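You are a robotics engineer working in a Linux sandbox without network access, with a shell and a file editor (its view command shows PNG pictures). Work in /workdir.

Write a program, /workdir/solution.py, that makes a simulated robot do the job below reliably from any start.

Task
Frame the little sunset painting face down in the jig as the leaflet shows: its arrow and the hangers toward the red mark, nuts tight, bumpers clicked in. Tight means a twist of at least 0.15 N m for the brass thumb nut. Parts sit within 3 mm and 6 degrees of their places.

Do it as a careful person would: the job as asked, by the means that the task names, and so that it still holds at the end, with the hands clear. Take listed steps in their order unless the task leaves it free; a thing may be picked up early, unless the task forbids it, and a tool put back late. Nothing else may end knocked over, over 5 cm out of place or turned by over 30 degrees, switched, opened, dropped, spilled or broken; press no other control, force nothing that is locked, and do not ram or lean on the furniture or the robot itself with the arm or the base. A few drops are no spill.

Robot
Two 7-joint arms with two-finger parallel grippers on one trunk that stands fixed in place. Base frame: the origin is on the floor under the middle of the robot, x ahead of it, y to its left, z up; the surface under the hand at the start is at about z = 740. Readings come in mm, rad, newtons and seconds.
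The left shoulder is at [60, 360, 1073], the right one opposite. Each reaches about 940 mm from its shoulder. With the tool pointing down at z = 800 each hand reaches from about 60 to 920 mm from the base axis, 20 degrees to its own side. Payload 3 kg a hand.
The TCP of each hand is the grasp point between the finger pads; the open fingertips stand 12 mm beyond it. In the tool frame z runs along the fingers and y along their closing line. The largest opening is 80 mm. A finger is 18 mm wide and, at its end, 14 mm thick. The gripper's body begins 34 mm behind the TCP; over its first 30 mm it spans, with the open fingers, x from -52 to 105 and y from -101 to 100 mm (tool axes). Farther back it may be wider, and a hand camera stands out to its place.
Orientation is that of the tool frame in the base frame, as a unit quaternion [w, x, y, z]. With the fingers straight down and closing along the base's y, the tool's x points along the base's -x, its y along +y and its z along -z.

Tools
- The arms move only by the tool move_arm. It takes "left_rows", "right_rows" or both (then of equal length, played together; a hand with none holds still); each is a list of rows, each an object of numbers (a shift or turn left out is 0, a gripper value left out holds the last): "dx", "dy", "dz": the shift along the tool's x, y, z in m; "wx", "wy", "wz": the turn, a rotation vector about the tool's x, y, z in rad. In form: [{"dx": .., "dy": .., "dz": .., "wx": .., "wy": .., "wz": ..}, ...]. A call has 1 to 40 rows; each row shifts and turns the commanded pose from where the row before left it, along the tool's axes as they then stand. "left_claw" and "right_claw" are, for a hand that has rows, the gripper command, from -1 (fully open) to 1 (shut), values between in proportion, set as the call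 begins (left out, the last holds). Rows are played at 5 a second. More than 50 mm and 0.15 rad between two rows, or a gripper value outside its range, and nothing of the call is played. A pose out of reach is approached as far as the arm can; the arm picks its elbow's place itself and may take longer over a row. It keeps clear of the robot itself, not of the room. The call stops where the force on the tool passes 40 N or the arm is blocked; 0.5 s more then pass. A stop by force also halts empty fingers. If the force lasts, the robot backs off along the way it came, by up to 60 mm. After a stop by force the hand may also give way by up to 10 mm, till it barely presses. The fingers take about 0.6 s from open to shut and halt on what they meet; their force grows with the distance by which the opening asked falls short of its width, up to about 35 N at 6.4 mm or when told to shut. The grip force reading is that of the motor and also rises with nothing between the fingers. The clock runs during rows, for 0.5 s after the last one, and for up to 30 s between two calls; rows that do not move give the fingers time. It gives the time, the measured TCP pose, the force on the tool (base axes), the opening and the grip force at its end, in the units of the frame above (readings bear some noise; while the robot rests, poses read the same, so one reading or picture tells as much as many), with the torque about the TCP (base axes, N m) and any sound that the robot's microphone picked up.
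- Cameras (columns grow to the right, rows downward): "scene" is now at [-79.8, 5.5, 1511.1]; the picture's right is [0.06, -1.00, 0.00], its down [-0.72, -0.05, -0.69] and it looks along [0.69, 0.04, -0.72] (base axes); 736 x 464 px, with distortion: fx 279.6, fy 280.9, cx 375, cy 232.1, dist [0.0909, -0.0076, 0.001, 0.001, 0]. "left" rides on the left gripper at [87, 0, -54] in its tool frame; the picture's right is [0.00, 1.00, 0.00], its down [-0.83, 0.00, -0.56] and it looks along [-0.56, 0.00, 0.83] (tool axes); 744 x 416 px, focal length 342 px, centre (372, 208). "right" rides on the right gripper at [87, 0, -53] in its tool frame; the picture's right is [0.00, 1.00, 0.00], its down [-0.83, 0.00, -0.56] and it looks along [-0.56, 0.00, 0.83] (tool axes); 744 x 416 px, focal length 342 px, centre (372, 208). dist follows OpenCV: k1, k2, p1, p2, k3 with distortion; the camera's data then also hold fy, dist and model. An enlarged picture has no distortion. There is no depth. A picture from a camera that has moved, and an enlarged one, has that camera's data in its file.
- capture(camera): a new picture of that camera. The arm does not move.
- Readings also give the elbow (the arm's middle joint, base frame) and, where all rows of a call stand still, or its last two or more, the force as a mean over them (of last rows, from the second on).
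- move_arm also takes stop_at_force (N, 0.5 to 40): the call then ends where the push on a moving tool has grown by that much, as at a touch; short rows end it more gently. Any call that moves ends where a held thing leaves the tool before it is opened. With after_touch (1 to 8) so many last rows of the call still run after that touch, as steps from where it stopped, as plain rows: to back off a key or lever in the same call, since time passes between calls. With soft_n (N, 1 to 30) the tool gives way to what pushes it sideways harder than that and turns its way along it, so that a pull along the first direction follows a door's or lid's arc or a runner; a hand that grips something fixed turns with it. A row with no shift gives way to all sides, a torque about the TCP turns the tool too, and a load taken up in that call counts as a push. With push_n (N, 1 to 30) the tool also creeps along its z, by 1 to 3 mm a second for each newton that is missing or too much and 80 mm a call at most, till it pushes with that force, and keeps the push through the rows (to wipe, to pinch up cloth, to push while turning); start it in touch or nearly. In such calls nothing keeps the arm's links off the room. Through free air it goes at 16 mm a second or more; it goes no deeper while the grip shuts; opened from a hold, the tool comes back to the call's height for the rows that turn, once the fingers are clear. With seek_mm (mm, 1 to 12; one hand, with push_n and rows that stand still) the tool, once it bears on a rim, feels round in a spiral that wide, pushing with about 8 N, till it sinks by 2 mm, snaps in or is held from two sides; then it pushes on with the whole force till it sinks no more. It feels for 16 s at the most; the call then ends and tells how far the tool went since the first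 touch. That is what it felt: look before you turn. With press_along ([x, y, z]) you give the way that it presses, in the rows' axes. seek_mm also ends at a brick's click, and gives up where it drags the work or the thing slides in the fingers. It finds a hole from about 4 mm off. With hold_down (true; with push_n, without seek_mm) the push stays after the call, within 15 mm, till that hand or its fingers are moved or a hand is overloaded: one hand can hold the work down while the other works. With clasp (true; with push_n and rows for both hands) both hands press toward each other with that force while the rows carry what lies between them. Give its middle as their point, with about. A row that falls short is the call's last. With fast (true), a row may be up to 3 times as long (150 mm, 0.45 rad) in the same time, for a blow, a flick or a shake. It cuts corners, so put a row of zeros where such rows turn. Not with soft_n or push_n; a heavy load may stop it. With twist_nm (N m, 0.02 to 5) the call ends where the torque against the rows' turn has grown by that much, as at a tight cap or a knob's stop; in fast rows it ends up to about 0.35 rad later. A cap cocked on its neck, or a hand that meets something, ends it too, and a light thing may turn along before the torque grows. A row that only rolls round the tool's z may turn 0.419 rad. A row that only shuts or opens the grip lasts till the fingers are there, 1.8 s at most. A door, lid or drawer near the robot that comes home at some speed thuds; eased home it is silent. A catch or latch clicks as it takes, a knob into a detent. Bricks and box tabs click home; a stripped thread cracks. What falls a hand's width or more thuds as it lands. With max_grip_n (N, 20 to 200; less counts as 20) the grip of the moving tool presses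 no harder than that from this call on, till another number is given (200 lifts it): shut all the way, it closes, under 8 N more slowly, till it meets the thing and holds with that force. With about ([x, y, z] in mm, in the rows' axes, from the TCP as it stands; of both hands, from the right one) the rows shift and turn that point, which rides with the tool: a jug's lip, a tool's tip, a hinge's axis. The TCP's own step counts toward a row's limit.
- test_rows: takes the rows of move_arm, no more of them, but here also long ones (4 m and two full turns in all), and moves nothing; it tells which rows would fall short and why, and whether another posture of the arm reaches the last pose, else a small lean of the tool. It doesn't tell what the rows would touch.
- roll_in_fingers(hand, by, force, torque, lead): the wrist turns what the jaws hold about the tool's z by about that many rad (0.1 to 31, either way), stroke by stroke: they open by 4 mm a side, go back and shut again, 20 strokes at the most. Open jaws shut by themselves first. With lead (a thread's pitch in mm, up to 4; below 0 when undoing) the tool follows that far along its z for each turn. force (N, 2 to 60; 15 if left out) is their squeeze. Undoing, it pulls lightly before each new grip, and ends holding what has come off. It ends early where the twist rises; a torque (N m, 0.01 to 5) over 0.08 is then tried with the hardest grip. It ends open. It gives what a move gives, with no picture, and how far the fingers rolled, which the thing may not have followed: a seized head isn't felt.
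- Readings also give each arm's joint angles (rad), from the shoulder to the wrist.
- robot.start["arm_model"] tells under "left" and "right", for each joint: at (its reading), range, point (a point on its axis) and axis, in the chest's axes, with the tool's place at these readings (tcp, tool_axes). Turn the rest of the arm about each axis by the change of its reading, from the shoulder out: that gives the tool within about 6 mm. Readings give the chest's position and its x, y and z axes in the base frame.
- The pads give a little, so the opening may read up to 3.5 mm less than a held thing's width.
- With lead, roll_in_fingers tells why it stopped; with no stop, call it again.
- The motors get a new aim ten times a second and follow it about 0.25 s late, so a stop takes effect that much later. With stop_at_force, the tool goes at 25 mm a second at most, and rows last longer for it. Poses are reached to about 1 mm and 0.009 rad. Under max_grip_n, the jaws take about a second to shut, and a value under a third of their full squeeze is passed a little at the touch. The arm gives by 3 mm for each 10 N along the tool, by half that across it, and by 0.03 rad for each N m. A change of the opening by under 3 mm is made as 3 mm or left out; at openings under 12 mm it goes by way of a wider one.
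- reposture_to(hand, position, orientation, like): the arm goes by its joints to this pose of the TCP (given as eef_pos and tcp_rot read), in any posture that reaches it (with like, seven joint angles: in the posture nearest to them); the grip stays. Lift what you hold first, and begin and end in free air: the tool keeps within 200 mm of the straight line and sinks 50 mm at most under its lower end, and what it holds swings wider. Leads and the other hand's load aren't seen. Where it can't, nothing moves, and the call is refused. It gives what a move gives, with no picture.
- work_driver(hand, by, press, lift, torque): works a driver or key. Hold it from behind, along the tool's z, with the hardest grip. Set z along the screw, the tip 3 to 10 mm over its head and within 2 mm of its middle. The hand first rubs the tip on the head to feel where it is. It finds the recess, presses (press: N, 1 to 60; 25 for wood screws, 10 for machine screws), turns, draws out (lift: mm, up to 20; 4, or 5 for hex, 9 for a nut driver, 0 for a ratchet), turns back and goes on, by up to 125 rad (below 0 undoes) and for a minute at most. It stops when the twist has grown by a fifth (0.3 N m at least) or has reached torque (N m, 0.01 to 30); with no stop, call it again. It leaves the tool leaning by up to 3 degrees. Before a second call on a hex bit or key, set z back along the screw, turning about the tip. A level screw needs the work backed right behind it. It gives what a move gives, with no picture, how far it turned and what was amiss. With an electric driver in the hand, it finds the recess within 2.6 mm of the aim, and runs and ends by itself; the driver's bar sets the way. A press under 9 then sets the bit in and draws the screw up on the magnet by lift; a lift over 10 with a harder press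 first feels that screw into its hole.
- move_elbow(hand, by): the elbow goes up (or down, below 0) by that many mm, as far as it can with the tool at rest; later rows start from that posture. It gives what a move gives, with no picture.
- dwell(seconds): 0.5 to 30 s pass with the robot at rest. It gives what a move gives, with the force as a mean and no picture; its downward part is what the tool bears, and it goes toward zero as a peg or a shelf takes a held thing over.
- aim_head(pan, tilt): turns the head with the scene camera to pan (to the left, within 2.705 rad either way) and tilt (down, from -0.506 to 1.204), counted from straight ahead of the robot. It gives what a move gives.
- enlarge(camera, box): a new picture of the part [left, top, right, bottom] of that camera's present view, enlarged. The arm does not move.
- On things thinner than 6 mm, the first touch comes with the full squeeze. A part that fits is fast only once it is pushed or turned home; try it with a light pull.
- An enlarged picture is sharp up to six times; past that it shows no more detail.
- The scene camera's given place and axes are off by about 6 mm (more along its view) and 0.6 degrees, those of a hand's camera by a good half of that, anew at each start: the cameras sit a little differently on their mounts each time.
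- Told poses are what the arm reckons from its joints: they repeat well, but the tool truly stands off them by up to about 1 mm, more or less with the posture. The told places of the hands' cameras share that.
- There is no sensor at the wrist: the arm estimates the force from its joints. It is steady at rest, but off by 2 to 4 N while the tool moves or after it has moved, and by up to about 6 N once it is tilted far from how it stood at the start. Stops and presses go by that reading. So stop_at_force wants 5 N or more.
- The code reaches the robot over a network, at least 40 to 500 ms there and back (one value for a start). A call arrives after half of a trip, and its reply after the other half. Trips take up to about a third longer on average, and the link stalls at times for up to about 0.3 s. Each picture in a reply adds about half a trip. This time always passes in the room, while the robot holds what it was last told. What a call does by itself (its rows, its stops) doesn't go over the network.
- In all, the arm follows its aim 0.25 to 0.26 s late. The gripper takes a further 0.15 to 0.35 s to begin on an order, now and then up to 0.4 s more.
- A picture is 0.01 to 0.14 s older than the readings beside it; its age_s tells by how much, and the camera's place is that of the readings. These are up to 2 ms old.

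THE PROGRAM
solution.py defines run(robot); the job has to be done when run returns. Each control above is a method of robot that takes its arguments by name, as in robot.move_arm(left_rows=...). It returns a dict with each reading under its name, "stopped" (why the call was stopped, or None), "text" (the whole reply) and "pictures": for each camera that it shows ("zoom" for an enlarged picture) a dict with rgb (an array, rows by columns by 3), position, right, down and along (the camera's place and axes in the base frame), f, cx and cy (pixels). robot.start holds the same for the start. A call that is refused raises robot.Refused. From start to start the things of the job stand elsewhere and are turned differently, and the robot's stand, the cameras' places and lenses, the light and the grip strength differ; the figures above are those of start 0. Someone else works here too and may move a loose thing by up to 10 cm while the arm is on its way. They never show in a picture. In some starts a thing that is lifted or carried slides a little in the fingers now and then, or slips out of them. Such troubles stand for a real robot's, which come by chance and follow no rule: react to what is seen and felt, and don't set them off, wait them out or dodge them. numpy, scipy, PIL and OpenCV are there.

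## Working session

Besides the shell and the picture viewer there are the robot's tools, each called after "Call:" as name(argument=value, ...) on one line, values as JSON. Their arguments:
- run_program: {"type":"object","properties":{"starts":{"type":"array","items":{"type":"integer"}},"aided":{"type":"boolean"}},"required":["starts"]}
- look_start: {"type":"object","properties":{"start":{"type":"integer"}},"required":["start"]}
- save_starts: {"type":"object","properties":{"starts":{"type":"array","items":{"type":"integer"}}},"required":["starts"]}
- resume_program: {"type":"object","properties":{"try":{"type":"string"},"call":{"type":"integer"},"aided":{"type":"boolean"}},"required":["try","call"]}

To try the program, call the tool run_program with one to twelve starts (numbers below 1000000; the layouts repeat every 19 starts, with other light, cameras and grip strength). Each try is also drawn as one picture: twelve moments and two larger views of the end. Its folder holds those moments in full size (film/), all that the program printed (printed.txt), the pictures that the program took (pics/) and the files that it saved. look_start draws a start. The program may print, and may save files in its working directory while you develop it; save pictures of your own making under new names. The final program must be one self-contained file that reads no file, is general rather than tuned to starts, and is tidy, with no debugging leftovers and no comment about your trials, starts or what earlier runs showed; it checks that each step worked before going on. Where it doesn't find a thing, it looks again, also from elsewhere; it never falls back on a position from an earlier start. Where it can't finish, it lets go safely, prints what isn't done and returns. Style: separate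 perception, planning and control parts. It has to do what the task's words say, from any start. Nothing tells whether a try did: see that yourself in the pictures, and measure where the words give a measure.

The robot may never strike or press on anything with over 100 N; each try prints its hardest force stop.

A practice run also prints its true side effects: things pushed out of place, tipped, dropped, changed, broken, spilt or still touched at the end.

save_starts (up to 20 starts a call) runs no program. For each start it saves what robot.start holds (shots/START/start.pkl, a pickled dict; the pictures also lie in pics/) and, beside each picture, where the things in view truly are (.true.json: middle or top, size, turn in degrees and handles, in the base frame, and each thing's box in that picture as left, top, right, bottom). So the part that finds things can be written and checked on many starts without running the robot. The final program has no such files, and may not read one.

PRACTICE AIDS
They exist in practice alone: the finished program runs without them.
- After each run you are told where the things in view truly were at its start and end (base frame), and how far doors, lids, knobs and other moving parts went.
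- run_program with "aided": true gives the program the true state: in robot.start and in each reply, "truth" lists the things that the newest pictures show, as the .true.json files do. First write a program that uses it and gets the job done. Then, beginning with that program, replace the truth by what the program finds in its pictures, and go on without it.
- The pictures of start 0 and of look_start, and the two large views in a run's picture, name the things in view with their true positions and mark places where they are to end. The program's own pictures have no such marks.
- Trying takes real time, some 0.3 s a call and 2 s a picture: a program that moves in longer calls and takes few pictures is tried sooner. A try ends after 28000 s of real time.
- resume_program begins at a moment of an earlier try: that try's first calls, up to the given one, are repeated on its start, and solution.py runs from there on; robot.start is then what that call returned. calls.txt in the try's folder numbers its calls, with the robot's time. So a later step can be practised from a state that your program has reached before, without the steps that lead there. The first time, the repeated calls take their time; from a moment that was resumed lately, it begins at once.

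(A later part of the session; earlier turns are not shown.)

```bash
cd /workdir && cat src/f_kinematics.py src/g_world.py src/i_arm.py
```

```text
# =============================================================================
# Planning: the postures of an arm.
# =============================================================================

class Chain:
    """The kinematics of one arm, worked out for many postures at once."""

    REST = np.array([0.0, 0.1, 0.0, 2.1, 0.0, 0.9, -0.8])
    STIFFNESS = np.array([0.4, 0.2, 1.0, 0.1, 1.0, 0.2, 0.02])
    STRETCHED = 0.55  # the elbow's angle beyond which the arm is too straight to steer
    ACROSS = 240.0    # how far the hand may go over to the side where the other arm waits

    def __init__(self, model, chest):
        self.at = np.array(model["at"])
        self.limits = np.array(model["range"])
        self.limits[3, 0] = self.STRETCHED
        self.points = carry(chest, model["point"])
        self.axes = unit(np.array(model["axis"]) @ chest[:3, :3].T)
        self.tool = chest @ from_axes(*model["tool_axes"], model["tcp"])
        self.crossers = np.cross(np.eye(3), self.axes[:, None])

    def forward(self, joints):
        """The tool's poses, and a point and the direction of each joint's axis."""
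        angles = (np.atleast_2d(joints) - self.at)[:, :, None, None]
        turns = np.eye(3) + np.sin(angles) * self.crossers + (1 - np.cos(angles)) * (self.crossers @ self.crossers)
        pose = np.tile(np.eye(4), (len(angles), 1, 1))
        link = pose.copy()
        points, axes = [], []
        for k in range(7):
            points.append(pose[:, :3, :3] @ self.points[k] + pose[:, :3, 3])
            axes.append(pose[:, :3, :3] @ self.axes[k])
            link[:, :3, :3] = turns[:, k]
            link[:, :3, 3] = self.points[k] - turns[:, k] @ self.points[k]
            pose = pose @ link
        return pose @ self.tool, np.stack(points, 1), np.stack(axes, 1)

    def room(self, joints):
        """How far each joint is from its nearer stop, in rad."""
        return np.minimum(joints - self.limits[:, 0], self.limits[:, 1] - joints)

    def strain(self, joints):
        """How awkward postures are."""
        cramped = np.maximum(0.55 - self.room(joints), 0)
        return np.sum(self.STIFFNESS * (joints - self.REST) ** 2 + 12 * cramped ** 2, axis=-1)

    def follow(self, poses, joints, rounds=30, relax=0.25):
        """Postures that reach poses, found from the given ones, and whether they do."""
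        joints = np.array(np.broadcast_to(joints, (len(poses), 7)))
        for k in range(rounds + 1):
            now, points, axes = self.forward(joints)
            twist = Rotation.from_matrix(poses[:, :3, :3] @ now[:, :3, :3].transpose(0, 2, 1)).as_rotvec()
            error = np.c_[(poses[:, :3, 3] - now[:, :3, 3]) / 300, twist]
            if k == rounds:
                return joints, np.abs(error).max(1) < 0.004
            slopes = np.concatenate([np.cross(axes, now[:, None, :3, 3] - points) / 300, axes], axis=2)
            cramped = np.maximum(0.55 - self.room(joints), 0) * np.sign(joints - self.limits.mean(1))
            ease = -relax * np.clip(self.STIFFNESS * (joints - self.REST) + 12 * cramped, -0.5, 0.5)
            ease *= k < rounds - 6
            wanted = error - np.einsum("nij,ni->nj", slopes, ease)
            square = slopes.transpose(0, 2, 1) @ slopes + 1e-3 * np.eye(6)
            step = ease + (slopes @ np.linalg.solve(square, wanted[..., None]))[..., 0]
            step /= np.maximum(1, np.abs(step).max(1, keepdims=True) / 0.5)
            joints = np.clip(joints + step, self.limits[:, 0] + 0.06, self.limits[:, 1] - 0.06)

    def solve(self, poses):
        """The easiest posture for each pose and its strain, which is infinite out of reach."""
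        poses, back = np.unique(np.round(np.reshape(poses, (-1, 4, 4)), 4) + 0.0, axis=0, return_inverse=True)
        seeds = np.tile(self.REST, (2, len(poses), 1))
        seeds[:, :, 6] = [[-2.3], [0.7]]
        joints, reached = self.follow(np.tile(poses, (2, 1, 1)), seeds.reshape(-1, 7))
        strain = np.where(reached, self.strain(joints), np.inf).reshape(2, -1)
        strain[:, poses[:, 1, 3] * np.sign(self.points[0, 1]) < -self.ACROSS] = np.inf
        best = (strain.argmin(0)[back.ravel()], back.ravel())
        return joints.reshape(2, -1, 7)[best], strain[best]




# =============================================================================
# Planning: what is where, and where it belongs.
# =============================================================================

# The leaflet's steps. Sides count counter-clockwise from the red mark, and a corner follows its side.
STEPS = [(HANGER_BAR, [("bar", 0)]), (DRILLED_BAR, [("bar", 2)]), (SHORT_BAR, [("bar", 1), ("bar", 3)])] + [
    (shape, [(NAMES[shape], k) for k in range(KIT[shape])]) for shape in (PEG, PAINTING, CLIP, NUT, BUMPER)]
MITRE_EASE = 0.6  # how far each bar is set outward, so that the mitres have some room
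PROUD = {PEG: 9.0, NUT: 9.0, BUMPER: 6.0}  # how high these may stand before they are pressed home or tightened


class Setback(Exception):
    """Something did not go as planned. Things may lie otherwise than thought round the point."""

    def __init__(self, message, point=None):
        super().__init__(message)
        self.point = point


@dataclass(eq=False)
class Part(Body):
    """A loose part with the views that showed it, and how well they did."""
    support: float = 1.0
    views: list = field(default_factory=list)
    failures: int = 0

    @property
    def certain(self):
        return self.support > 0.55


def pocket_between(first, second):
    """A peg's pose in the pocket of two bars, and how far the pocket's halves are apart along and across it."""
    inset = POCKET_INSET / math.sqrt(2)
    a, b = (carry(bar.pose, (sign * (bar.shape.high[0] - inset), inset, BAR_HEIGHT - PEG.high[2]))
            for bar, sign in ((first, 1), (second, -1)))
    pose = shift(*(a + b) / 2) @ turn(Z, heading(first.pose[:3, 0] + second.pose[:3, 0]))
    return pose, ((b - a) @ pose[:3, :3])[:2]


class World:
    """What is known of the table and the things on it."""

    def __init__(self, jig):
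        self.jig = jig
        self.fixtures = [jig]        # things that are to stay where they are
        self.loose = []              # parts that are not built in
        self.built = {}              # parts that are, by their place
        self.fast = set()            # the places whose part is pressed home or tight
        self.span_table()

    @property
    def table(self):
        return self.jig.pose[2, 3] - JIG_THICKNESS

    def bodies(self, *but):
        every = self.fixtures + list(self.built.values()) + [part for part in self.loose if part.certain]
        return [body for body in every if body not in but]

    def screens(self, *but):
        return screening(self.bodies(*but))

    def missing(self, shape):
        return KIT[shape] - sum(body.shape is shape for body in self.bodies())

    def clearance(self, body, *but, beyond=12.0):
        gaps = [body.clearance(other, beyond) for other in self.bodies(*but)]
        return min(body.corners[:, 2].min() - self.table, beyond, *gaps)

    def admits(self, tool, opening, *but, heights=(0, 10, 25, 50)):
        """Whether the hand can come down to a pose without touching anything."""
        return all(self.clearance(Body(shape, raised(tool, height)), *but, beyond=gap + 1) > gap
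                   for height in heights for shape, gap in ((finger_shape(round(opening)), 0.6), (PALM, 3.0)))

    def step(self):
        """The kind of part that is due and the places that lack one, or None when all are built in."""
        for shape, places in STEPS:
            lacking = [place for place in places if place not in self.built]
            if lacking:
                return shape, lacking
        return None

    def hosts(self, place):
        """The bars that take up the part of a place."""
        kind, k = place
        sides = {"bar": (), "peg": (k, k + 1), "painting": range(4), "bumper": (2,)}.get(kind, (k,))
        return [self.built["bar", side % 4] for side in sides]

    def goal(self, place):
        """The pose of the part that belongs in a place."""
        (kind, k), hosts = place, self.hosts(place)
        if kind == "bar":
            return self.jig.pose @ turn(Z, 90 * k) @ shift(FRAME_HALF[k % 2] + MITRE_EASE) @ turn(Z, 90)
        if kind == "peg":
            return pocket_between(*hosts)[0]
        if kind == "painting":
            along = sum((bar.pose @ turn(Z, -90 * side - 90))[:3, 0] for side, bar in enumerate(hosts))
            pose = placed(turn(Z, heading(along)), self.jig.pose[:3, 3])
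            middles = carry(inverse(pose), [bar.pose[:3, 3] for bar in hosts])
            return pose @ shift(middles[::2, 0].mean(), middles[1::2, 1].mean(), LIP_HEIGHT)
        top = hosts[0].pose @ shift(0, STUD_INSET, BAR_HEIGHT)
        if kind == "bumper":
            return top @ shift((1 - 2 * k) * HOLE_OFFSET, 0, BUMPER.high[2] - HOLE_DEPTH)
        return top @ shift(z=CLIP.high[2] if kind == "nut" else 0) @ turn(Z, 90)

    def sits(self, body, place):
        """Whether a body is in a place, though perhaps not yet all the way down."""
        goal = self.goal(place)
        pose = alike(body, goal)
        x, y, z = (inverse(goal) @ pose)[:3, 3]
        return math.hypot(x, y) < 2.5 and -3 < z < PROUD.get(body.shape, 3) and angle_apart(pose, goal) < 5

    def about_jig(self, point):
        """Whether a point is within the work place that has the jig in its middle."""
        return np.all(np.abs(carry(inverse(self.jig.pose), point)[:2] - (10, 30)) < (250, 580))

    def span_table(self):
        """Takes note that the table spans all the things on it. Its edges run like those of the jig."""
        corners = carry(inverse(self.jig.pose), np.vstack([body.corners for body in self.bodies()]))
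        feet = corners[corners[:, 2] < 10]
        self.top = Solid(carry(self.jig.pose, box_corners(*zip(feet.min(0)[:2], feet.max(0)[:2]), (-100, 100))))

    def strays(self):
        """The small parts that lie where the frame is being built."""
        return [part for part in self.loose if part.certain and part.shape in LIES and np.any(
            np.all(np.abs(carry(inverse(self.jig.pose), part.corners)[:, :2]) < FRAME_HALF + 4, axis=1))]

    def free_spots(self, part, avoided=()):
        """Places on the table and the board with room for a part: pairs of a point and the room round it."""
        cell, low = 4.0, self.top.corners[:, :2].min(0) - 20
        size = np.ceil((self.top.corners[:, :2].max(0) + 20 - low) / cell).astype(int)
        surfaces = [(self.top.corners, self.table)]
        surfaces += [(body.corners, self.table + 8) for body in self.fixtures if body.shape is BOARD]
        solids = [carry(body.pose, solid.corners)
                  for body in (*self.bodies(part), *avoided) for solid in body.shape.solids]
        spots = []
        for outline, height in surfaces:
            mask = np.zeros(size[::-1], np.uint8)
            for points, value in [(outline, 1)] + [(each, 0) for each in solids if each[:, 2].max() > height + 3]:
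                cv2.fillConvexPoly(mask, cv2.convexHull(np.round((points[:, :2] - low) / cell).astype(np.int32)), value)
            room = cv2.distanceTransform(mask, cv2.DIST_L2, 5) * cell
            while room.max() > part.shape.radius + 9:
                row, column = np.unravel_index(room.argmax(), room.shape)
                spots.append((np.r_[low + cell * np.array([column, row]), height], float(room.max())))
                cv2.circle(room, (int(column), int(row)), round(45 / cell), 0, -1)
        return spots
# =============================================================================
# Control: the robot and its arms.
# =============================================================================

class Link:
    """The robot with its newest readings."""

    def __init__(self, robot):
        self.robot = robot
        self.readings = dict(robot.start)
        self.sounds = []

    def call(self, control, **arguments):
        reply = getattr(self.robot, control)(**arguments)
        self.readings.update(reply)
        self.sounds += [reply["heard"]] if reply.get("heard") else []
        return reply


class Arm:
    """One arm with its gripper and camera."""

    ROW_MM, ROW_DEGREES = 45.0, 8.0
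    STICKING = np.array([1, 1, 1, 1, 4, 4, 5]) * 1e-3  # about how far each joint lags by friction, in rad
    settled = False

    def __init__(self, link, side):
        self.link, self.side = link, side
        start = link.readings
        self.chain = Chain(start["arm_model"][side], from_axes(*start["chest axes"], start["chest position"]))
        self.mount = Mount()
        self.lens = start["pictures"][side]
        self.bias = np.zeros(3)  # from the told place of the tool to where its camera finds it
        self.aim = self.pose     # the pose last commanded
        self.load = None         # the thing held, with its pose in the tool's frame
        self.parked = False
        self.mishaps = []        # the poses of grips that came to nothing

    def reading(self, name):
        return np.array(self.link.readings[f"{self.side}_{name}"])

    @property
    def pose(self):
        pose = shift(*self.reading("eef_pos") + self.bias)
        pose[:3, :3] = Rotation.from_quat(np.roll(self.reading("tcp_rot"), -1)).as_matrix()
        return pose

    @property
    def joints(self):
        return self.reading("joint angles")

    @property
    def opening(self):
        return float(self.reading("grip_width"))

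    @property
    def force(self):
        return self.reading("wrist_force")

    def rows_through(self, poses, step):
        rows, last = [], self.aim
        for pose in poses:
            whole = step_of(inverse(last) @ pose)
            count = max(1, math.ceil(max(np.linalg.norm(whole[:3]) / step,
                                         math.degrees(np.linalg.norm(whole[3:])) / self.ROW_DEGREES) - 1e-6))
            stops = [last @ nudge(whole * k / count) for k in range(count + 1)]
            rows += [step_of(inverse(a) @ b) for a, b in zip(stops, stops[1:])]
            last = pose
        names, scales = ("dx", "dy", "dz", "wx", "wy", "wz"), (1e-3,) * 3 + (1,) * 3
        return [dict(zip(names, (row * scales).tolist())) for row in rows]

    def move(self, *poses, step=ROW_MM, opening=None, rest=0, **options):
        """Goes straight through poses and stands still for some rows. Returns why it was stopped, or None."""
        rows = self.rows_through(poses, step) + [{"dz": 0.0}] * rest
        if opening is not None:
            options[f"{self.side}_claw"] = float(np.clip(1 - opening / 40, -1, 1))
        stopped = None
        while rows and not stopped:
            stopped = self.link.call("move_arm", **{f"{self.side}_rows": rows[:40]}, **options)["stopped"]
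            rows = rows[40:]
        self.aim = poses[-1] if poses else self.aim
        if stopped or "push_n" in options or distance(self.aim, self.pose) > 6 or angle_apart(self.aim, self.pose) > 3:
            self.aim = self.pose
        self.check_hold(stopped)
        return stopped

    def check_hold(self, stopped):
        """Notices when the load has left the fingers."""
        if self.load and stopped:
            self.link.call("dwell", seconds=1.0)
        if self.load and self.opening < 2.5:
            lost, self.load = Body(self.load.shape, self.pose @ self.load.pose), None
            raise Setback(f"the {NAMES[lost.shape]} slipped out of the fingers", lost.middle)

    def correct_load(self, height):
        """Takes note that the load hangs higher than thought, as a touch has shown."""
        self.load.pose = inverse(self.pose) @ raised(self.pose @ self.load.pose, np.clip(height, -4, 4))

    def let_go(self, spare=8.0):
        """Opens the fingers a little. Returns the body that they held."""
        body, self.load = Body(self.load.shape, self.pose @ self.load.pose), None
        self.move(rest=1, opening=self.opening + 1 + spare)
        return body

    def swing_to(self, joints, pose=None, splits=2):
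        """Goes to a posture, in several legs if the robot refuses to in one. Returns whether it got there."""
        pose = self.chain.forward(joints)[0][0] if pose is None else pose
        quaternion = np.roll(Rotation.from_matrix(pose[:3, :3]).as_quat(), 1)
        try:
            reply = self.link.call("reposture_to", hand=self.side, position=(pose[:3, 3] - self.bias).tolist(),
                                   orientation=quaternion.tolist(), like=joints.tolist())
        except self.link.robot.Refused:
            return (splits > 0 and self.swing_to((self.joints + joints) / 2, None, splits - 1)
                    and self.swing_to(joints, pose, splits - 1))
        self.aim, self.settled = self.pose, False
        self.check_hold(reply["stopped"])
        return not reply["stopped"] and distance(self.aim, pose) < 10

    def settle(self, pose, within=0.25, rounds=4):
        """Goes to a pose as exactly as it can. A dying wiggle frees the joints from their friction."""
        _, points, axes = self.chain.forward(self.joints)
        slopes = np.c_[np.cross(axes[0], self.pose[:3, 3] - points[0]) / 300, axes[0]].T
        swings = np.array(list(itertools.product((-1, 1), repeat=7))) * self.STICKING
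        own = swings @ (np.linalg.pinv(slopes) @ slopes)
        twist = slopes @ own[np.argmax(np.min(np.abs(own) / self.STICKING, axis=1))]
        twist = (twist.reshape(2, 3) * [[300], [1]] @ pose[:3, :3]).ravel()
        aim = pose @ inverse(self.pose) @ self.aim if self.settled else pose
        for _ in range(rounds):
            self.move(aim, *(aim @ nudge(twist * 2.5 * (-0.8) ** k) for k in range(10)), aim, rest=1)
            error = step_of(inverse(self.pose) @ pose)
            if np.linalg.norm((pose[:3, :3] @ error[:3])[:2]) < within and np.linalg.norm(error[3:]) < within / 50:
                break
            aim = self.aim @ nudge(error * (1, 1, 1, 0.6, 0.6, 0.6))
        self.settled = True

    def lower(self, depth, **options):
        """Goes straight down from where the tool was last told to be."""
        return self.move(raised(self.aim, -depth), **options)

    def roll(self, angle, step=0.4, rest=0, **options):
        """Turns the tool about its z by an angle in rad. Returns why it was stopped, or None."""
        count = max(1, math.ceil(abs(angle) / step))
        rows = [{"wz": angle / count}] * count + [{"wz": 0.0}] * rest
        stopped = self.link.call("move_arm", **{f"{self.side}_rows": rows}, **options)["stopped"]
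        self.aim = self.pose if stopped else self.aim @ turn(Z, math.degrees(angle))
        return stopped

    def screw(self, torque):
        """Turns a nut on between the fingers. Returns whether its twist rose to the torque."""
        stopped = self.link.call("roll_in_fingers", hand=self.side, by=12, lead=THREAD_PITCH, force=30, torque=torque)["stopped"]
        self.aim = self.pose
        return "torque asked" in (stopped or "")

    def roll_room(self):
        """How far the wrist can roll backward and forward, in rad."""
        sense = np.sign(self.chain.forward(self.joints)[2][0, 6] @ self.pose[:3, 2])
        return np.sort(sense * (self.chain.limits[6] - self.joints[6]))

    def feel_down(self, level):
        """Goes down to a height in short stages. Returns whether it got there without meeting anything."""
        while self.pose[2, 3] > level + 0.7:
            stopped = self.lower(min(2.5, self.pose[2, 3] - level), step=1.5, rest=1)
            if stopped or self.pose[2, 3] - self.aim[2, 3] > 2.2:
                return False
        return True

    def press(self, force, rest=3, **options):
        """Creeps straight down till the tool pushes with a force."""
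        return self.move(rest=rest, push_n=force, press_along=(-self.pose[2, :3]).tolist(), **options)

    def wiggle(self, force):
        """Pushes down with a force while the tool circles a little, and rolls to and fro."""
        here, turns = self.pose, np.linspace(0, 4 * math.pi, 24)
        poses = [shift(*(1 + a / 8) * np.array([math.cos(a), math.sin(a), 0])) @ here @ turn(Z, 0.6 * math.sin(2.5 * a))
                 for a in turns]
        self.aim = here
        self.move(*poses, here, rest=8, push_n=force, press_along=(-here[2, :3]).tolist())

    def look(self, points=None, margin=0.0):
        """A picture from the hand's camera: all of it, or enlarged to show points with a margin in mm."""
        if points is None:
            picture = self.link.call("capture", camera=self.side)["pictures"][self.side]
        else:
            picture = self.link.call("enlarge", camera=self.side, box=self.box(points, margin))["pictures"]["zoom"]
        view = View(picture, self.mount, self.opening)
        change = view.tool[:3, 3] - self.pose[:3, 3]
        self.bias, self.aim = self.bias + change, shift(*change) @ self.aim
        return view

    def box(self, points, margin):
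        size = np.array(self.lens["rgb"].shape[1::-1], float)
        local = carry(inverse(self.pose @ inverse(self.mount.tool) @ self.mount.correction), points)
        scale = self.lens["f"] / np.maximum(local[:, 2:], 20)
        pixels = local[:, :2] * scale + (self.lens["cx"], self.lens["cy"])
        low, high = np.clip([(pixels - margin * scale).min(0), (pixels + margin * scale).max(0)], 0, size)
        half = size * np.clip(np.max((high - low) / size), 1 / 6, 1) / 2
        middle = np.clip((low + high) / 2, half, size - half)
        return np.clip([middle - half, middle + half], 0, size).ravel().tolist()
```

```bash
cd /workdir && cat src/j_crew.py src/k_look.py src/m_job.py
```

```text
class Crew:
    """Both arms, and how they get about over the table."""

    CRUISE = 135.0  # the tool's height over the table between two places

    def __init__(self, robot):
        self.link = Link(robot)
        self.arms = self.left, self.right = [Arm(self.link, side) for side in ("left", "right")]
        self.world = None

    def other(self, arm):
        return self.right if arm is self.left else self.left

    def cruising(self, pose):
        """The pose over this one at the height for travel."""
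        return pose if self.world is None else raised(pose, max(0.0, self.world.table + self.CRUISE - pose[2, 3]))

    def rise(self, arm):
        if distance(self.cruising(arm.pose), arm.pose) > 10:
            arm.move(self.cruising(arm.pose))

    def park(self, arm):
        if not arm.parked:
            self.swing(arm, shift(*arm.chain.points[0] * (1, 1.45, 1) + (270, 0, -20)) @ DOWN)
            arm.parked = True

    def travel(self, arm, pose, alone=True):
        """Takes the tool to the travel height over a pose, in the posture that suits that pose."""
        if alone:
            self.park(self.other(arm))
        arm.parked = False
        self.swing(arm, pose)

    def swing(self, arm, pose):
        target = self.cruising(pose)
        joints, strain = arm.chain.solve([pose, target])
        followed, reached = arm.chain.follow(target[None], joints[0], rounds=12)
        joints = followed[0] if reached[0] and np.isfinite(strain[0]) else joints[1]
        if distance(arm.pose, target) < 1 and angle_apart(arm.pose, target) < 1:
            return
        self.rise(arm)
        if self.free_swing(arm, joints) and arm.swing_to(joints, target):
            return
        for wrist in (arm.joints[6], joints[6]):
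            arm.swing_to(np.r_[(arm.joints[0] + joints[0]) / 2, -0.15, 0, 2.2, 0, 0.8, wrist])
        if not arm.swing_to(joints, target):
            raise Setback(f"the {arm.side} arm does not get where it should")

    def free_swing(self, arm, joints):
        """Whether the hand and its load stay clear of everything while the joints run to these angles."""
        if self.world is None:
            return True
        riders = [Body(PALM, np.eye(4)), Body(finger_shape(round(arm.opening)), np.eye(4))]
        riders += [arm.load] if arm.load else []
        tools = arm.chain.forward(np.linspace(arm.joints, joints, 16))[0]
        gaps = [min(self.world.clearance(Body(rider.shape, tool @ rider.pose), beyond=25) for rider in riders)
                for tool in tools]
        return min(gaps) >= min(gaps[0], gaps[-1], 25) - 3

    def view_of(self, arms, target, span, ways):
        """Takes one of the arms to look at a target. Returns the arm, or None if neither can."""
        arm, tool = plan_sight(self.world, arms, target, span, ways)
        if arm:
            try:
                self.travel(arm, tool)
            except Setback:
                return self.view_of([other for other in arms if other is not arm], target, span, ways)
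            arm.move(tool, rest=2)
        return arm


# =============================================================================
# Control: looking about.
# =============================================================================

def spot_jig(crew):
    """Looks for the jig from one place after another. Returns the view that shows it."""
    height = 750.0
    for arm, x, y, span, yaw in ((crew.left, 600, 100, 470, 0), (crew.right, 550, -100, 470, 0),
                                 (crew.left, 650, 250, 420, 180), (crew.right, 650, -250, 420, 180),
                                 (crew.left, 500, 400, 420, 0), (crew.right, 500, -400, 420, 0)):
        if crew.view_of([arm], (x, y, height), span, [(yaw, lean, abs(lean - 15) / 10) for lean in range(-25, 36, 10)]):
            view = arm.look()
            jig = find_jig(view, height)
            if jig:
                crew.world = World(jig)
                return view
    raise Setback("the jig is nowhere to be seen")


def survey(crew):
    """Finds the jig, calibrates both cameras on it, and finds the other things."""
    tops, slants, fingers = [], [spot_jig(crew)], []
    world, jig = crew.world, crew.world.jig
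    crew.view_of([crew.left], carry(jig.pose, (310, 0, 50)), 420, slanting(0, 45))
    behind = crew.left.look()
    for arm, rows, sides in ((crew.left, (60, 400), ((-90, 35), (-25, 45))),
                             (crew.right, (-180, -420), ((90, 40), (25, 45)))):
        for x, y, yaw in ((-80, rows[0], 0), (-80, rows[1], 0), (100, rows[1], 180), (100, rows[0], 180)):
            if crew.view_of([arm], carry(jig.pose, (x, y, -7)), 330, from_above(yaw)):
                tops.append(arm.look())
        fingers.append(arm.look(carry(arm.pose, box_corners((-9, 9), (-56, 56), (-8, 11)))))
        for yaw, lean in sides:
            if crew.view_of([arm], jig.pose[:3, 3], 290, slanting(yaw, lean)):
                slants.append(arm.look())
    jig.pose = calibrate(jig, tops + slants).body.pose
    for view in fingers:
        calibrate_fingers(view)
    world.fixtures += filter(None, [find_leaflet(behind, jig), find_easel_kit(tops, jig)])
    take_stock(world, tops + slants, world.about_jig)
    world.span_table()
    settle_doubts(crew, LIES)


def take_stock(world, views, wanted):
    """Brings what is known of the loose things up to date at the places that are wanted."""
    for part in [part for part in world.loose if wanted(part.middle)]:
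        screens = world.screens(part)
        showing = views_of(part.middle + 0.3 * Z * np.ptp(part.corners[:, 2]), views, screens)
        prior = Prior(part.pose, (2, 2, 1), (2, 2, 4))
        if not part.certain or showing and fit(part, showing, (2, 1.5, 1), prior, screens).support < 0.45:
            world.loose.remove(part)
    if world.missing(PAINTING):
        painting = find_painting(views, world.table) or find_painting_back(views, world.bodies(), world.table)
        world.loose += [Part(PAINTING, painting.pose)] if painting else []
        if painting and not any(body.shape is RACK for body in world.fixtures):
            world.fixtures.append(set_down(RACK, turn(Z, heading(painting.pose[:3, 0])), (*painting.middle[:2], world.table)))
    if not any(body.shape is BOARD for body in world.fixtures):
        world.fixtures += filter(None, [find_board(views, world.table, [world.jig, *world.screens()])])
    if any(world.missing(shape) for shape in BARS):
        for match in find_bars(views, world.bodies(), world.table, wanted):
            if world.missing(match.body.shape) > 0:
                world.loose.append(Part(match.body.shape, match.body.pose, max(match.support, 0.6)))
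    if any(world.missing(shape) > 0 for shape in LIES):
        for match in find_small(views, world.bodies(), world.table, wanted):
            support = match.support if world.missing(match.body.shape) > 0 else min(match.support, 0.5)
            world.loose.append(Part(match.body.shape, match.body.pose, support,
                                    views_of(match.body.middle - 6 * Z, views, world.screens(), 3)))


def rescan(crew, point, radius=165.0, yaws=(0, 180)):
    """Looks over the surroundings of a point again, from two sides."""
    world, views = crew.world, []
    point = np.r_[point[:2], ground_under(point, world.bodies(), world.table)]
    for yaw in yaws:
        arm = crew.view_of(crew.arms, point, 140 + 1.15 * radius, from_above(yaw))
        if arm:
            arm.move(rest=1, opening=80)
            views.append(arm.look(point[None], radius + 20))
            show("rescan", views[-1])
    take_stock(world, views, lambda spot: np.linalg.norm((spot - point)[:2]) < radius and world.top.gap(spot[None])[0] < 30)
    adopt(world, views)


def settle_doubts(crew, shapes):
    """Looks closely at what might be missing parts of these kinds."""
    world = crew.world
    while True:
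        doubts = [part for part in world.loose if not part.certain and part.shape in shapes and world.missing(part.shape) > 0]
        if not doubts:
            return
        point = max(doubts, key=lambda part: part.support).middle
        rescan(crew, point, 30.0)
        world.loose = [part for part in world.loose if part.certain or np.linalg.norm((part.middle - point)[:2]) > 30]


def search(crew, shape):
    """Looks for a missing part over the whole work place, and again from other sides. Returns whether one turned up."""
    world, missing = crew.world, crew.world.missing(shape)
    settle_doubts(crew, [shape])
    points = [carry(world.jig.pose, (x, y, 0)) for y in (-200, 0, -400, 200, 420) for x in (-90, 110)]
    for yaws, point in itertools.product(((40, 220), (-70, 110)), points):
        if world.missing(shape) < missing:
            break
        rescan(crew, point, 160.0, yaws)
        settle_doubts(crew, [shape])
    return world.missing(shape) < missing


def examine(world, arm, part, thorough=False):
    """Looks closely at a loose part and brings its pose up to date."""
    view = arm.look(part.corners, 20 if thorough else 14)
    earlier = part.views if stance(part)[2] > 3 else []
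    match = refit([view, *earlier], part, world.bodies(part), world.table, thorough)
    note("examine", view, match, part.pose)
    if match.support < 0.5:
        world.loose.remove(part)
        raise Setback(f"the {NAMES[part.shape]} is not where it was", part.middle)
    part.pose, part.support, part.views = match.body.pose, max(match.support, 0.6), [view, *earlier[:2]]


def check_load(arm, view):
    """Finds how the held part truly sits in the fingers."""
    guess = Body(arm.load.shape, view.tool @ arm.load.pose)
    match = held(view, guess)
    note("load", view, match, guess.pose)
    if match.support < 0.45:
        raise Setback(f"the {NAMES[guess.shape]} sits askew in the fingers", guess.middle)
    arm.load = Body(guess.shape, inverse(view.tool) @ alike(match.body, guess.pose))


def sight_hosts(world, view, place, screens):
    """Brings the bars round a place up to date, as they show from this posture of the arm."""
    for host in world.hosts(place):
        match = sighted(view, host, [*screens, *world.screens(host)])
        note("sighted", view, match, host.pose)
        host.pose = match.body.pose


def found_in(world, views, place, body, height=0.0):
    """The body as it shows in a place, about so high over it, or None if it is not there."""
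    goal = alike(Body(body.shape, world.goal(place)), body.pose)
    screens = world.screens(body)
    if body.shape in LIES and not coloured_top(Body(body.shape, goal), views, [each for each in screens if each.shape not in BARS]):
        return None
    if body.shape is PEG:
        return Body(PEG, goal)
    play, about = (0.3, (0.5, 0.5, 2)) if body.shape in PROUD else (1.0, (1, 1, 4))
    matches = [sighted(views[0], Body(body.shape, raised(goal, height + more)), screens, (play, play, 3), about)
               for more in ((0, 3, 6) if body.shape in PROUD else (0,))]
    match = max(matches, key=lambda match: match.merit)
    note("seated", views[0], match, goal)
    return match.body if match.support > 0.45 and world.sits(match.body, place) else None


def adopt(world, views):
    """Counts the parts that are due, and show in their places, as built in."""
    shape, places = world.step() or (None, ())
    for place in places:
        body = Body(shape, world.goal(place))
        showing = views_of(body.middle, views, [each for each in world.screens() if each.shape not in BARS])
        there = [part for part in world.loose if part.overlaps(body) or body.overlaps(part)]
        if shape in LIES:
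            wrong = [part for part in there if part.certain and not world.sits(part, place)]
            body = showing and not wrong and found_in(world, showing, place, body)
        else:
            body = next((Body(shape, part.pose) for part in there if part.shape is shape and world.sits(part, place)), None)
        if body:
            world.loose = [part for part in world.loose if part not in there]
            world.built[place] = body


def sight_part(world, arm, place, height=0.0):
    """Looks at the part in a place, which should stand about so high over it. Returns how high it does."""
    body = world.built.pop(place)
    world.fast.discard(place)
    view = arm.look(body.corners, 22)
    sight_hosts(world, view, place, [body])
    found = found_in(world, [view], place, body, height)
    if found is None:
        raise Setback(f"the {NAMES[body.shape]} is not in its place", body.middle)
    world.built[place] = found
    return found.pose[2, 3] - world.goal(place)[2, 3]


# =============================================================================
# The job.
# =============================================================================

class Stuck(Exception):
    """The job cannot be taken any further."""


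def lift_painting(crew, painting):
    """Takes the painting off its rack, once nothing is in the way there or in the frame."""
    world = crew.world
    hook = plan_hook(world, crew.arms, painting)
    if hook is None:
        raise Setback("no finger gets under the painting", painting.middle)
    arm, aside, in_the_way = hook
    if in_the_way:
        return carry_out(crew, plan_for(world, crew.arms, in_the_way))
    rescan(crew, world.jig.pose[:3, 3], 130.0)
    if not world.strays() and painting in world.loose:
        hook_painting(crew, arm, painting, aside)


def frame_painting(crew, giver):
    """Turns over the painting that a hand holds by its end, and lays it into the frame."""
    world, place = crew.world, ("painting", 0)
    grip = hand_over(crew, giver)
    plan = Plan(Part(PAINTING, world.goal(place)), crew.other(giver), grip, CROSSBAR, place, world.goal(place))
    with or_put_back(crew, plan):
        seat(crew, plan)


def advance(crew):
    """Does the next thing that is due. Returns False when nothing is left to do."""
    world, arms = crew.world, crew.arms
    for arm in arms:
        if arm.load:
            frame_painting(crew, arm)
            return True
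    for place, body in world.built.items():
        if body.shape in PROUD and place not in world.fast:
            (tighten if body.shape is NUT else press_home)(crew, place)
            return True
    if world.step() is None:
        return False
    shape, places = world.step()
    parts = [part for part in world.loose if part.certain and part.shape is shape]
    if shape not in LIES and world.strays():
        carry_out(crew, plan_for(world, arms, world.strays()))
    elif not parts:
        if not search(crew, shape):
            raise Stuck(f"no {NAMES[shape]} is to be found")
    elif shape is PAINTING and not upright(parts[0]):
        lift_painting(crew, parts[0])
    else:
        carry_out(crew, plan_for(world, arms, parts, places))
    return True


def recover(crew, point):
    """After a setback: empties the hands, but for the painting held by its end, and looks round a point."""
    for arm in crew.arms:
        if arm.load and not (arm.load.shape is PAINTING and abs(arm.load.pose[1, 2]) > 0.7):
            point = unload(crew, arm).middle
    if point is not None and not any(arm.load for arm in crew.arms):
        rescan(crew, point)


def build(crew):
    """Goes through the leaflet. After a setback it looks again, and goes on from what it finds."""
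    setbacks, pending = 0, None
    for _ in range(200):
        try:
            if pending:
                pending, point = None, pending.point
                recover(crew, point)
            if not advance(crew):
                return
            stage(crew)
        except Setback as setback:
            print(f"Setback: {setback}.")
            setbacks, pending = setbacks + 1, setback
            if setbacks > 30:
                raise Stuck(setback) from setback
    raise Stuck("it takes too many moves")


def withdraw(crew):
    """Sets down whatever is still held, and takes both hands clear."""
    for arm in crew.arms:
        with contextlib.suppress(Setback, crew.link.robot.Refused):
            if arm.load:
                unload(crew, arm)
            crew.park(arm)


def undone(world):
    """What the job still lacks."""
    lacks = [(shape, place, world is not None and place in world.built) for shape, places in STEPS for place in places]
    return [f"{NAMES[shape]} not {'fast' if built else 'in place'}" for shape, place, built in lacks
            if not built or shape in PROUD and place not in world.fast]


def run(robot):
    crew = Crew(robot)
    try:
        survey(crew)
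        build(crew)
    except (Setback, Stuck, robot.Refused) as reason:
        print(f"Stopped: {reason}.")
    finally:
        withdraw(crew)
    lacks = undone(crew.world)
    print("Not done: " + ", ".join(lacks) + "." if lacks else "The painting is framed.")
```

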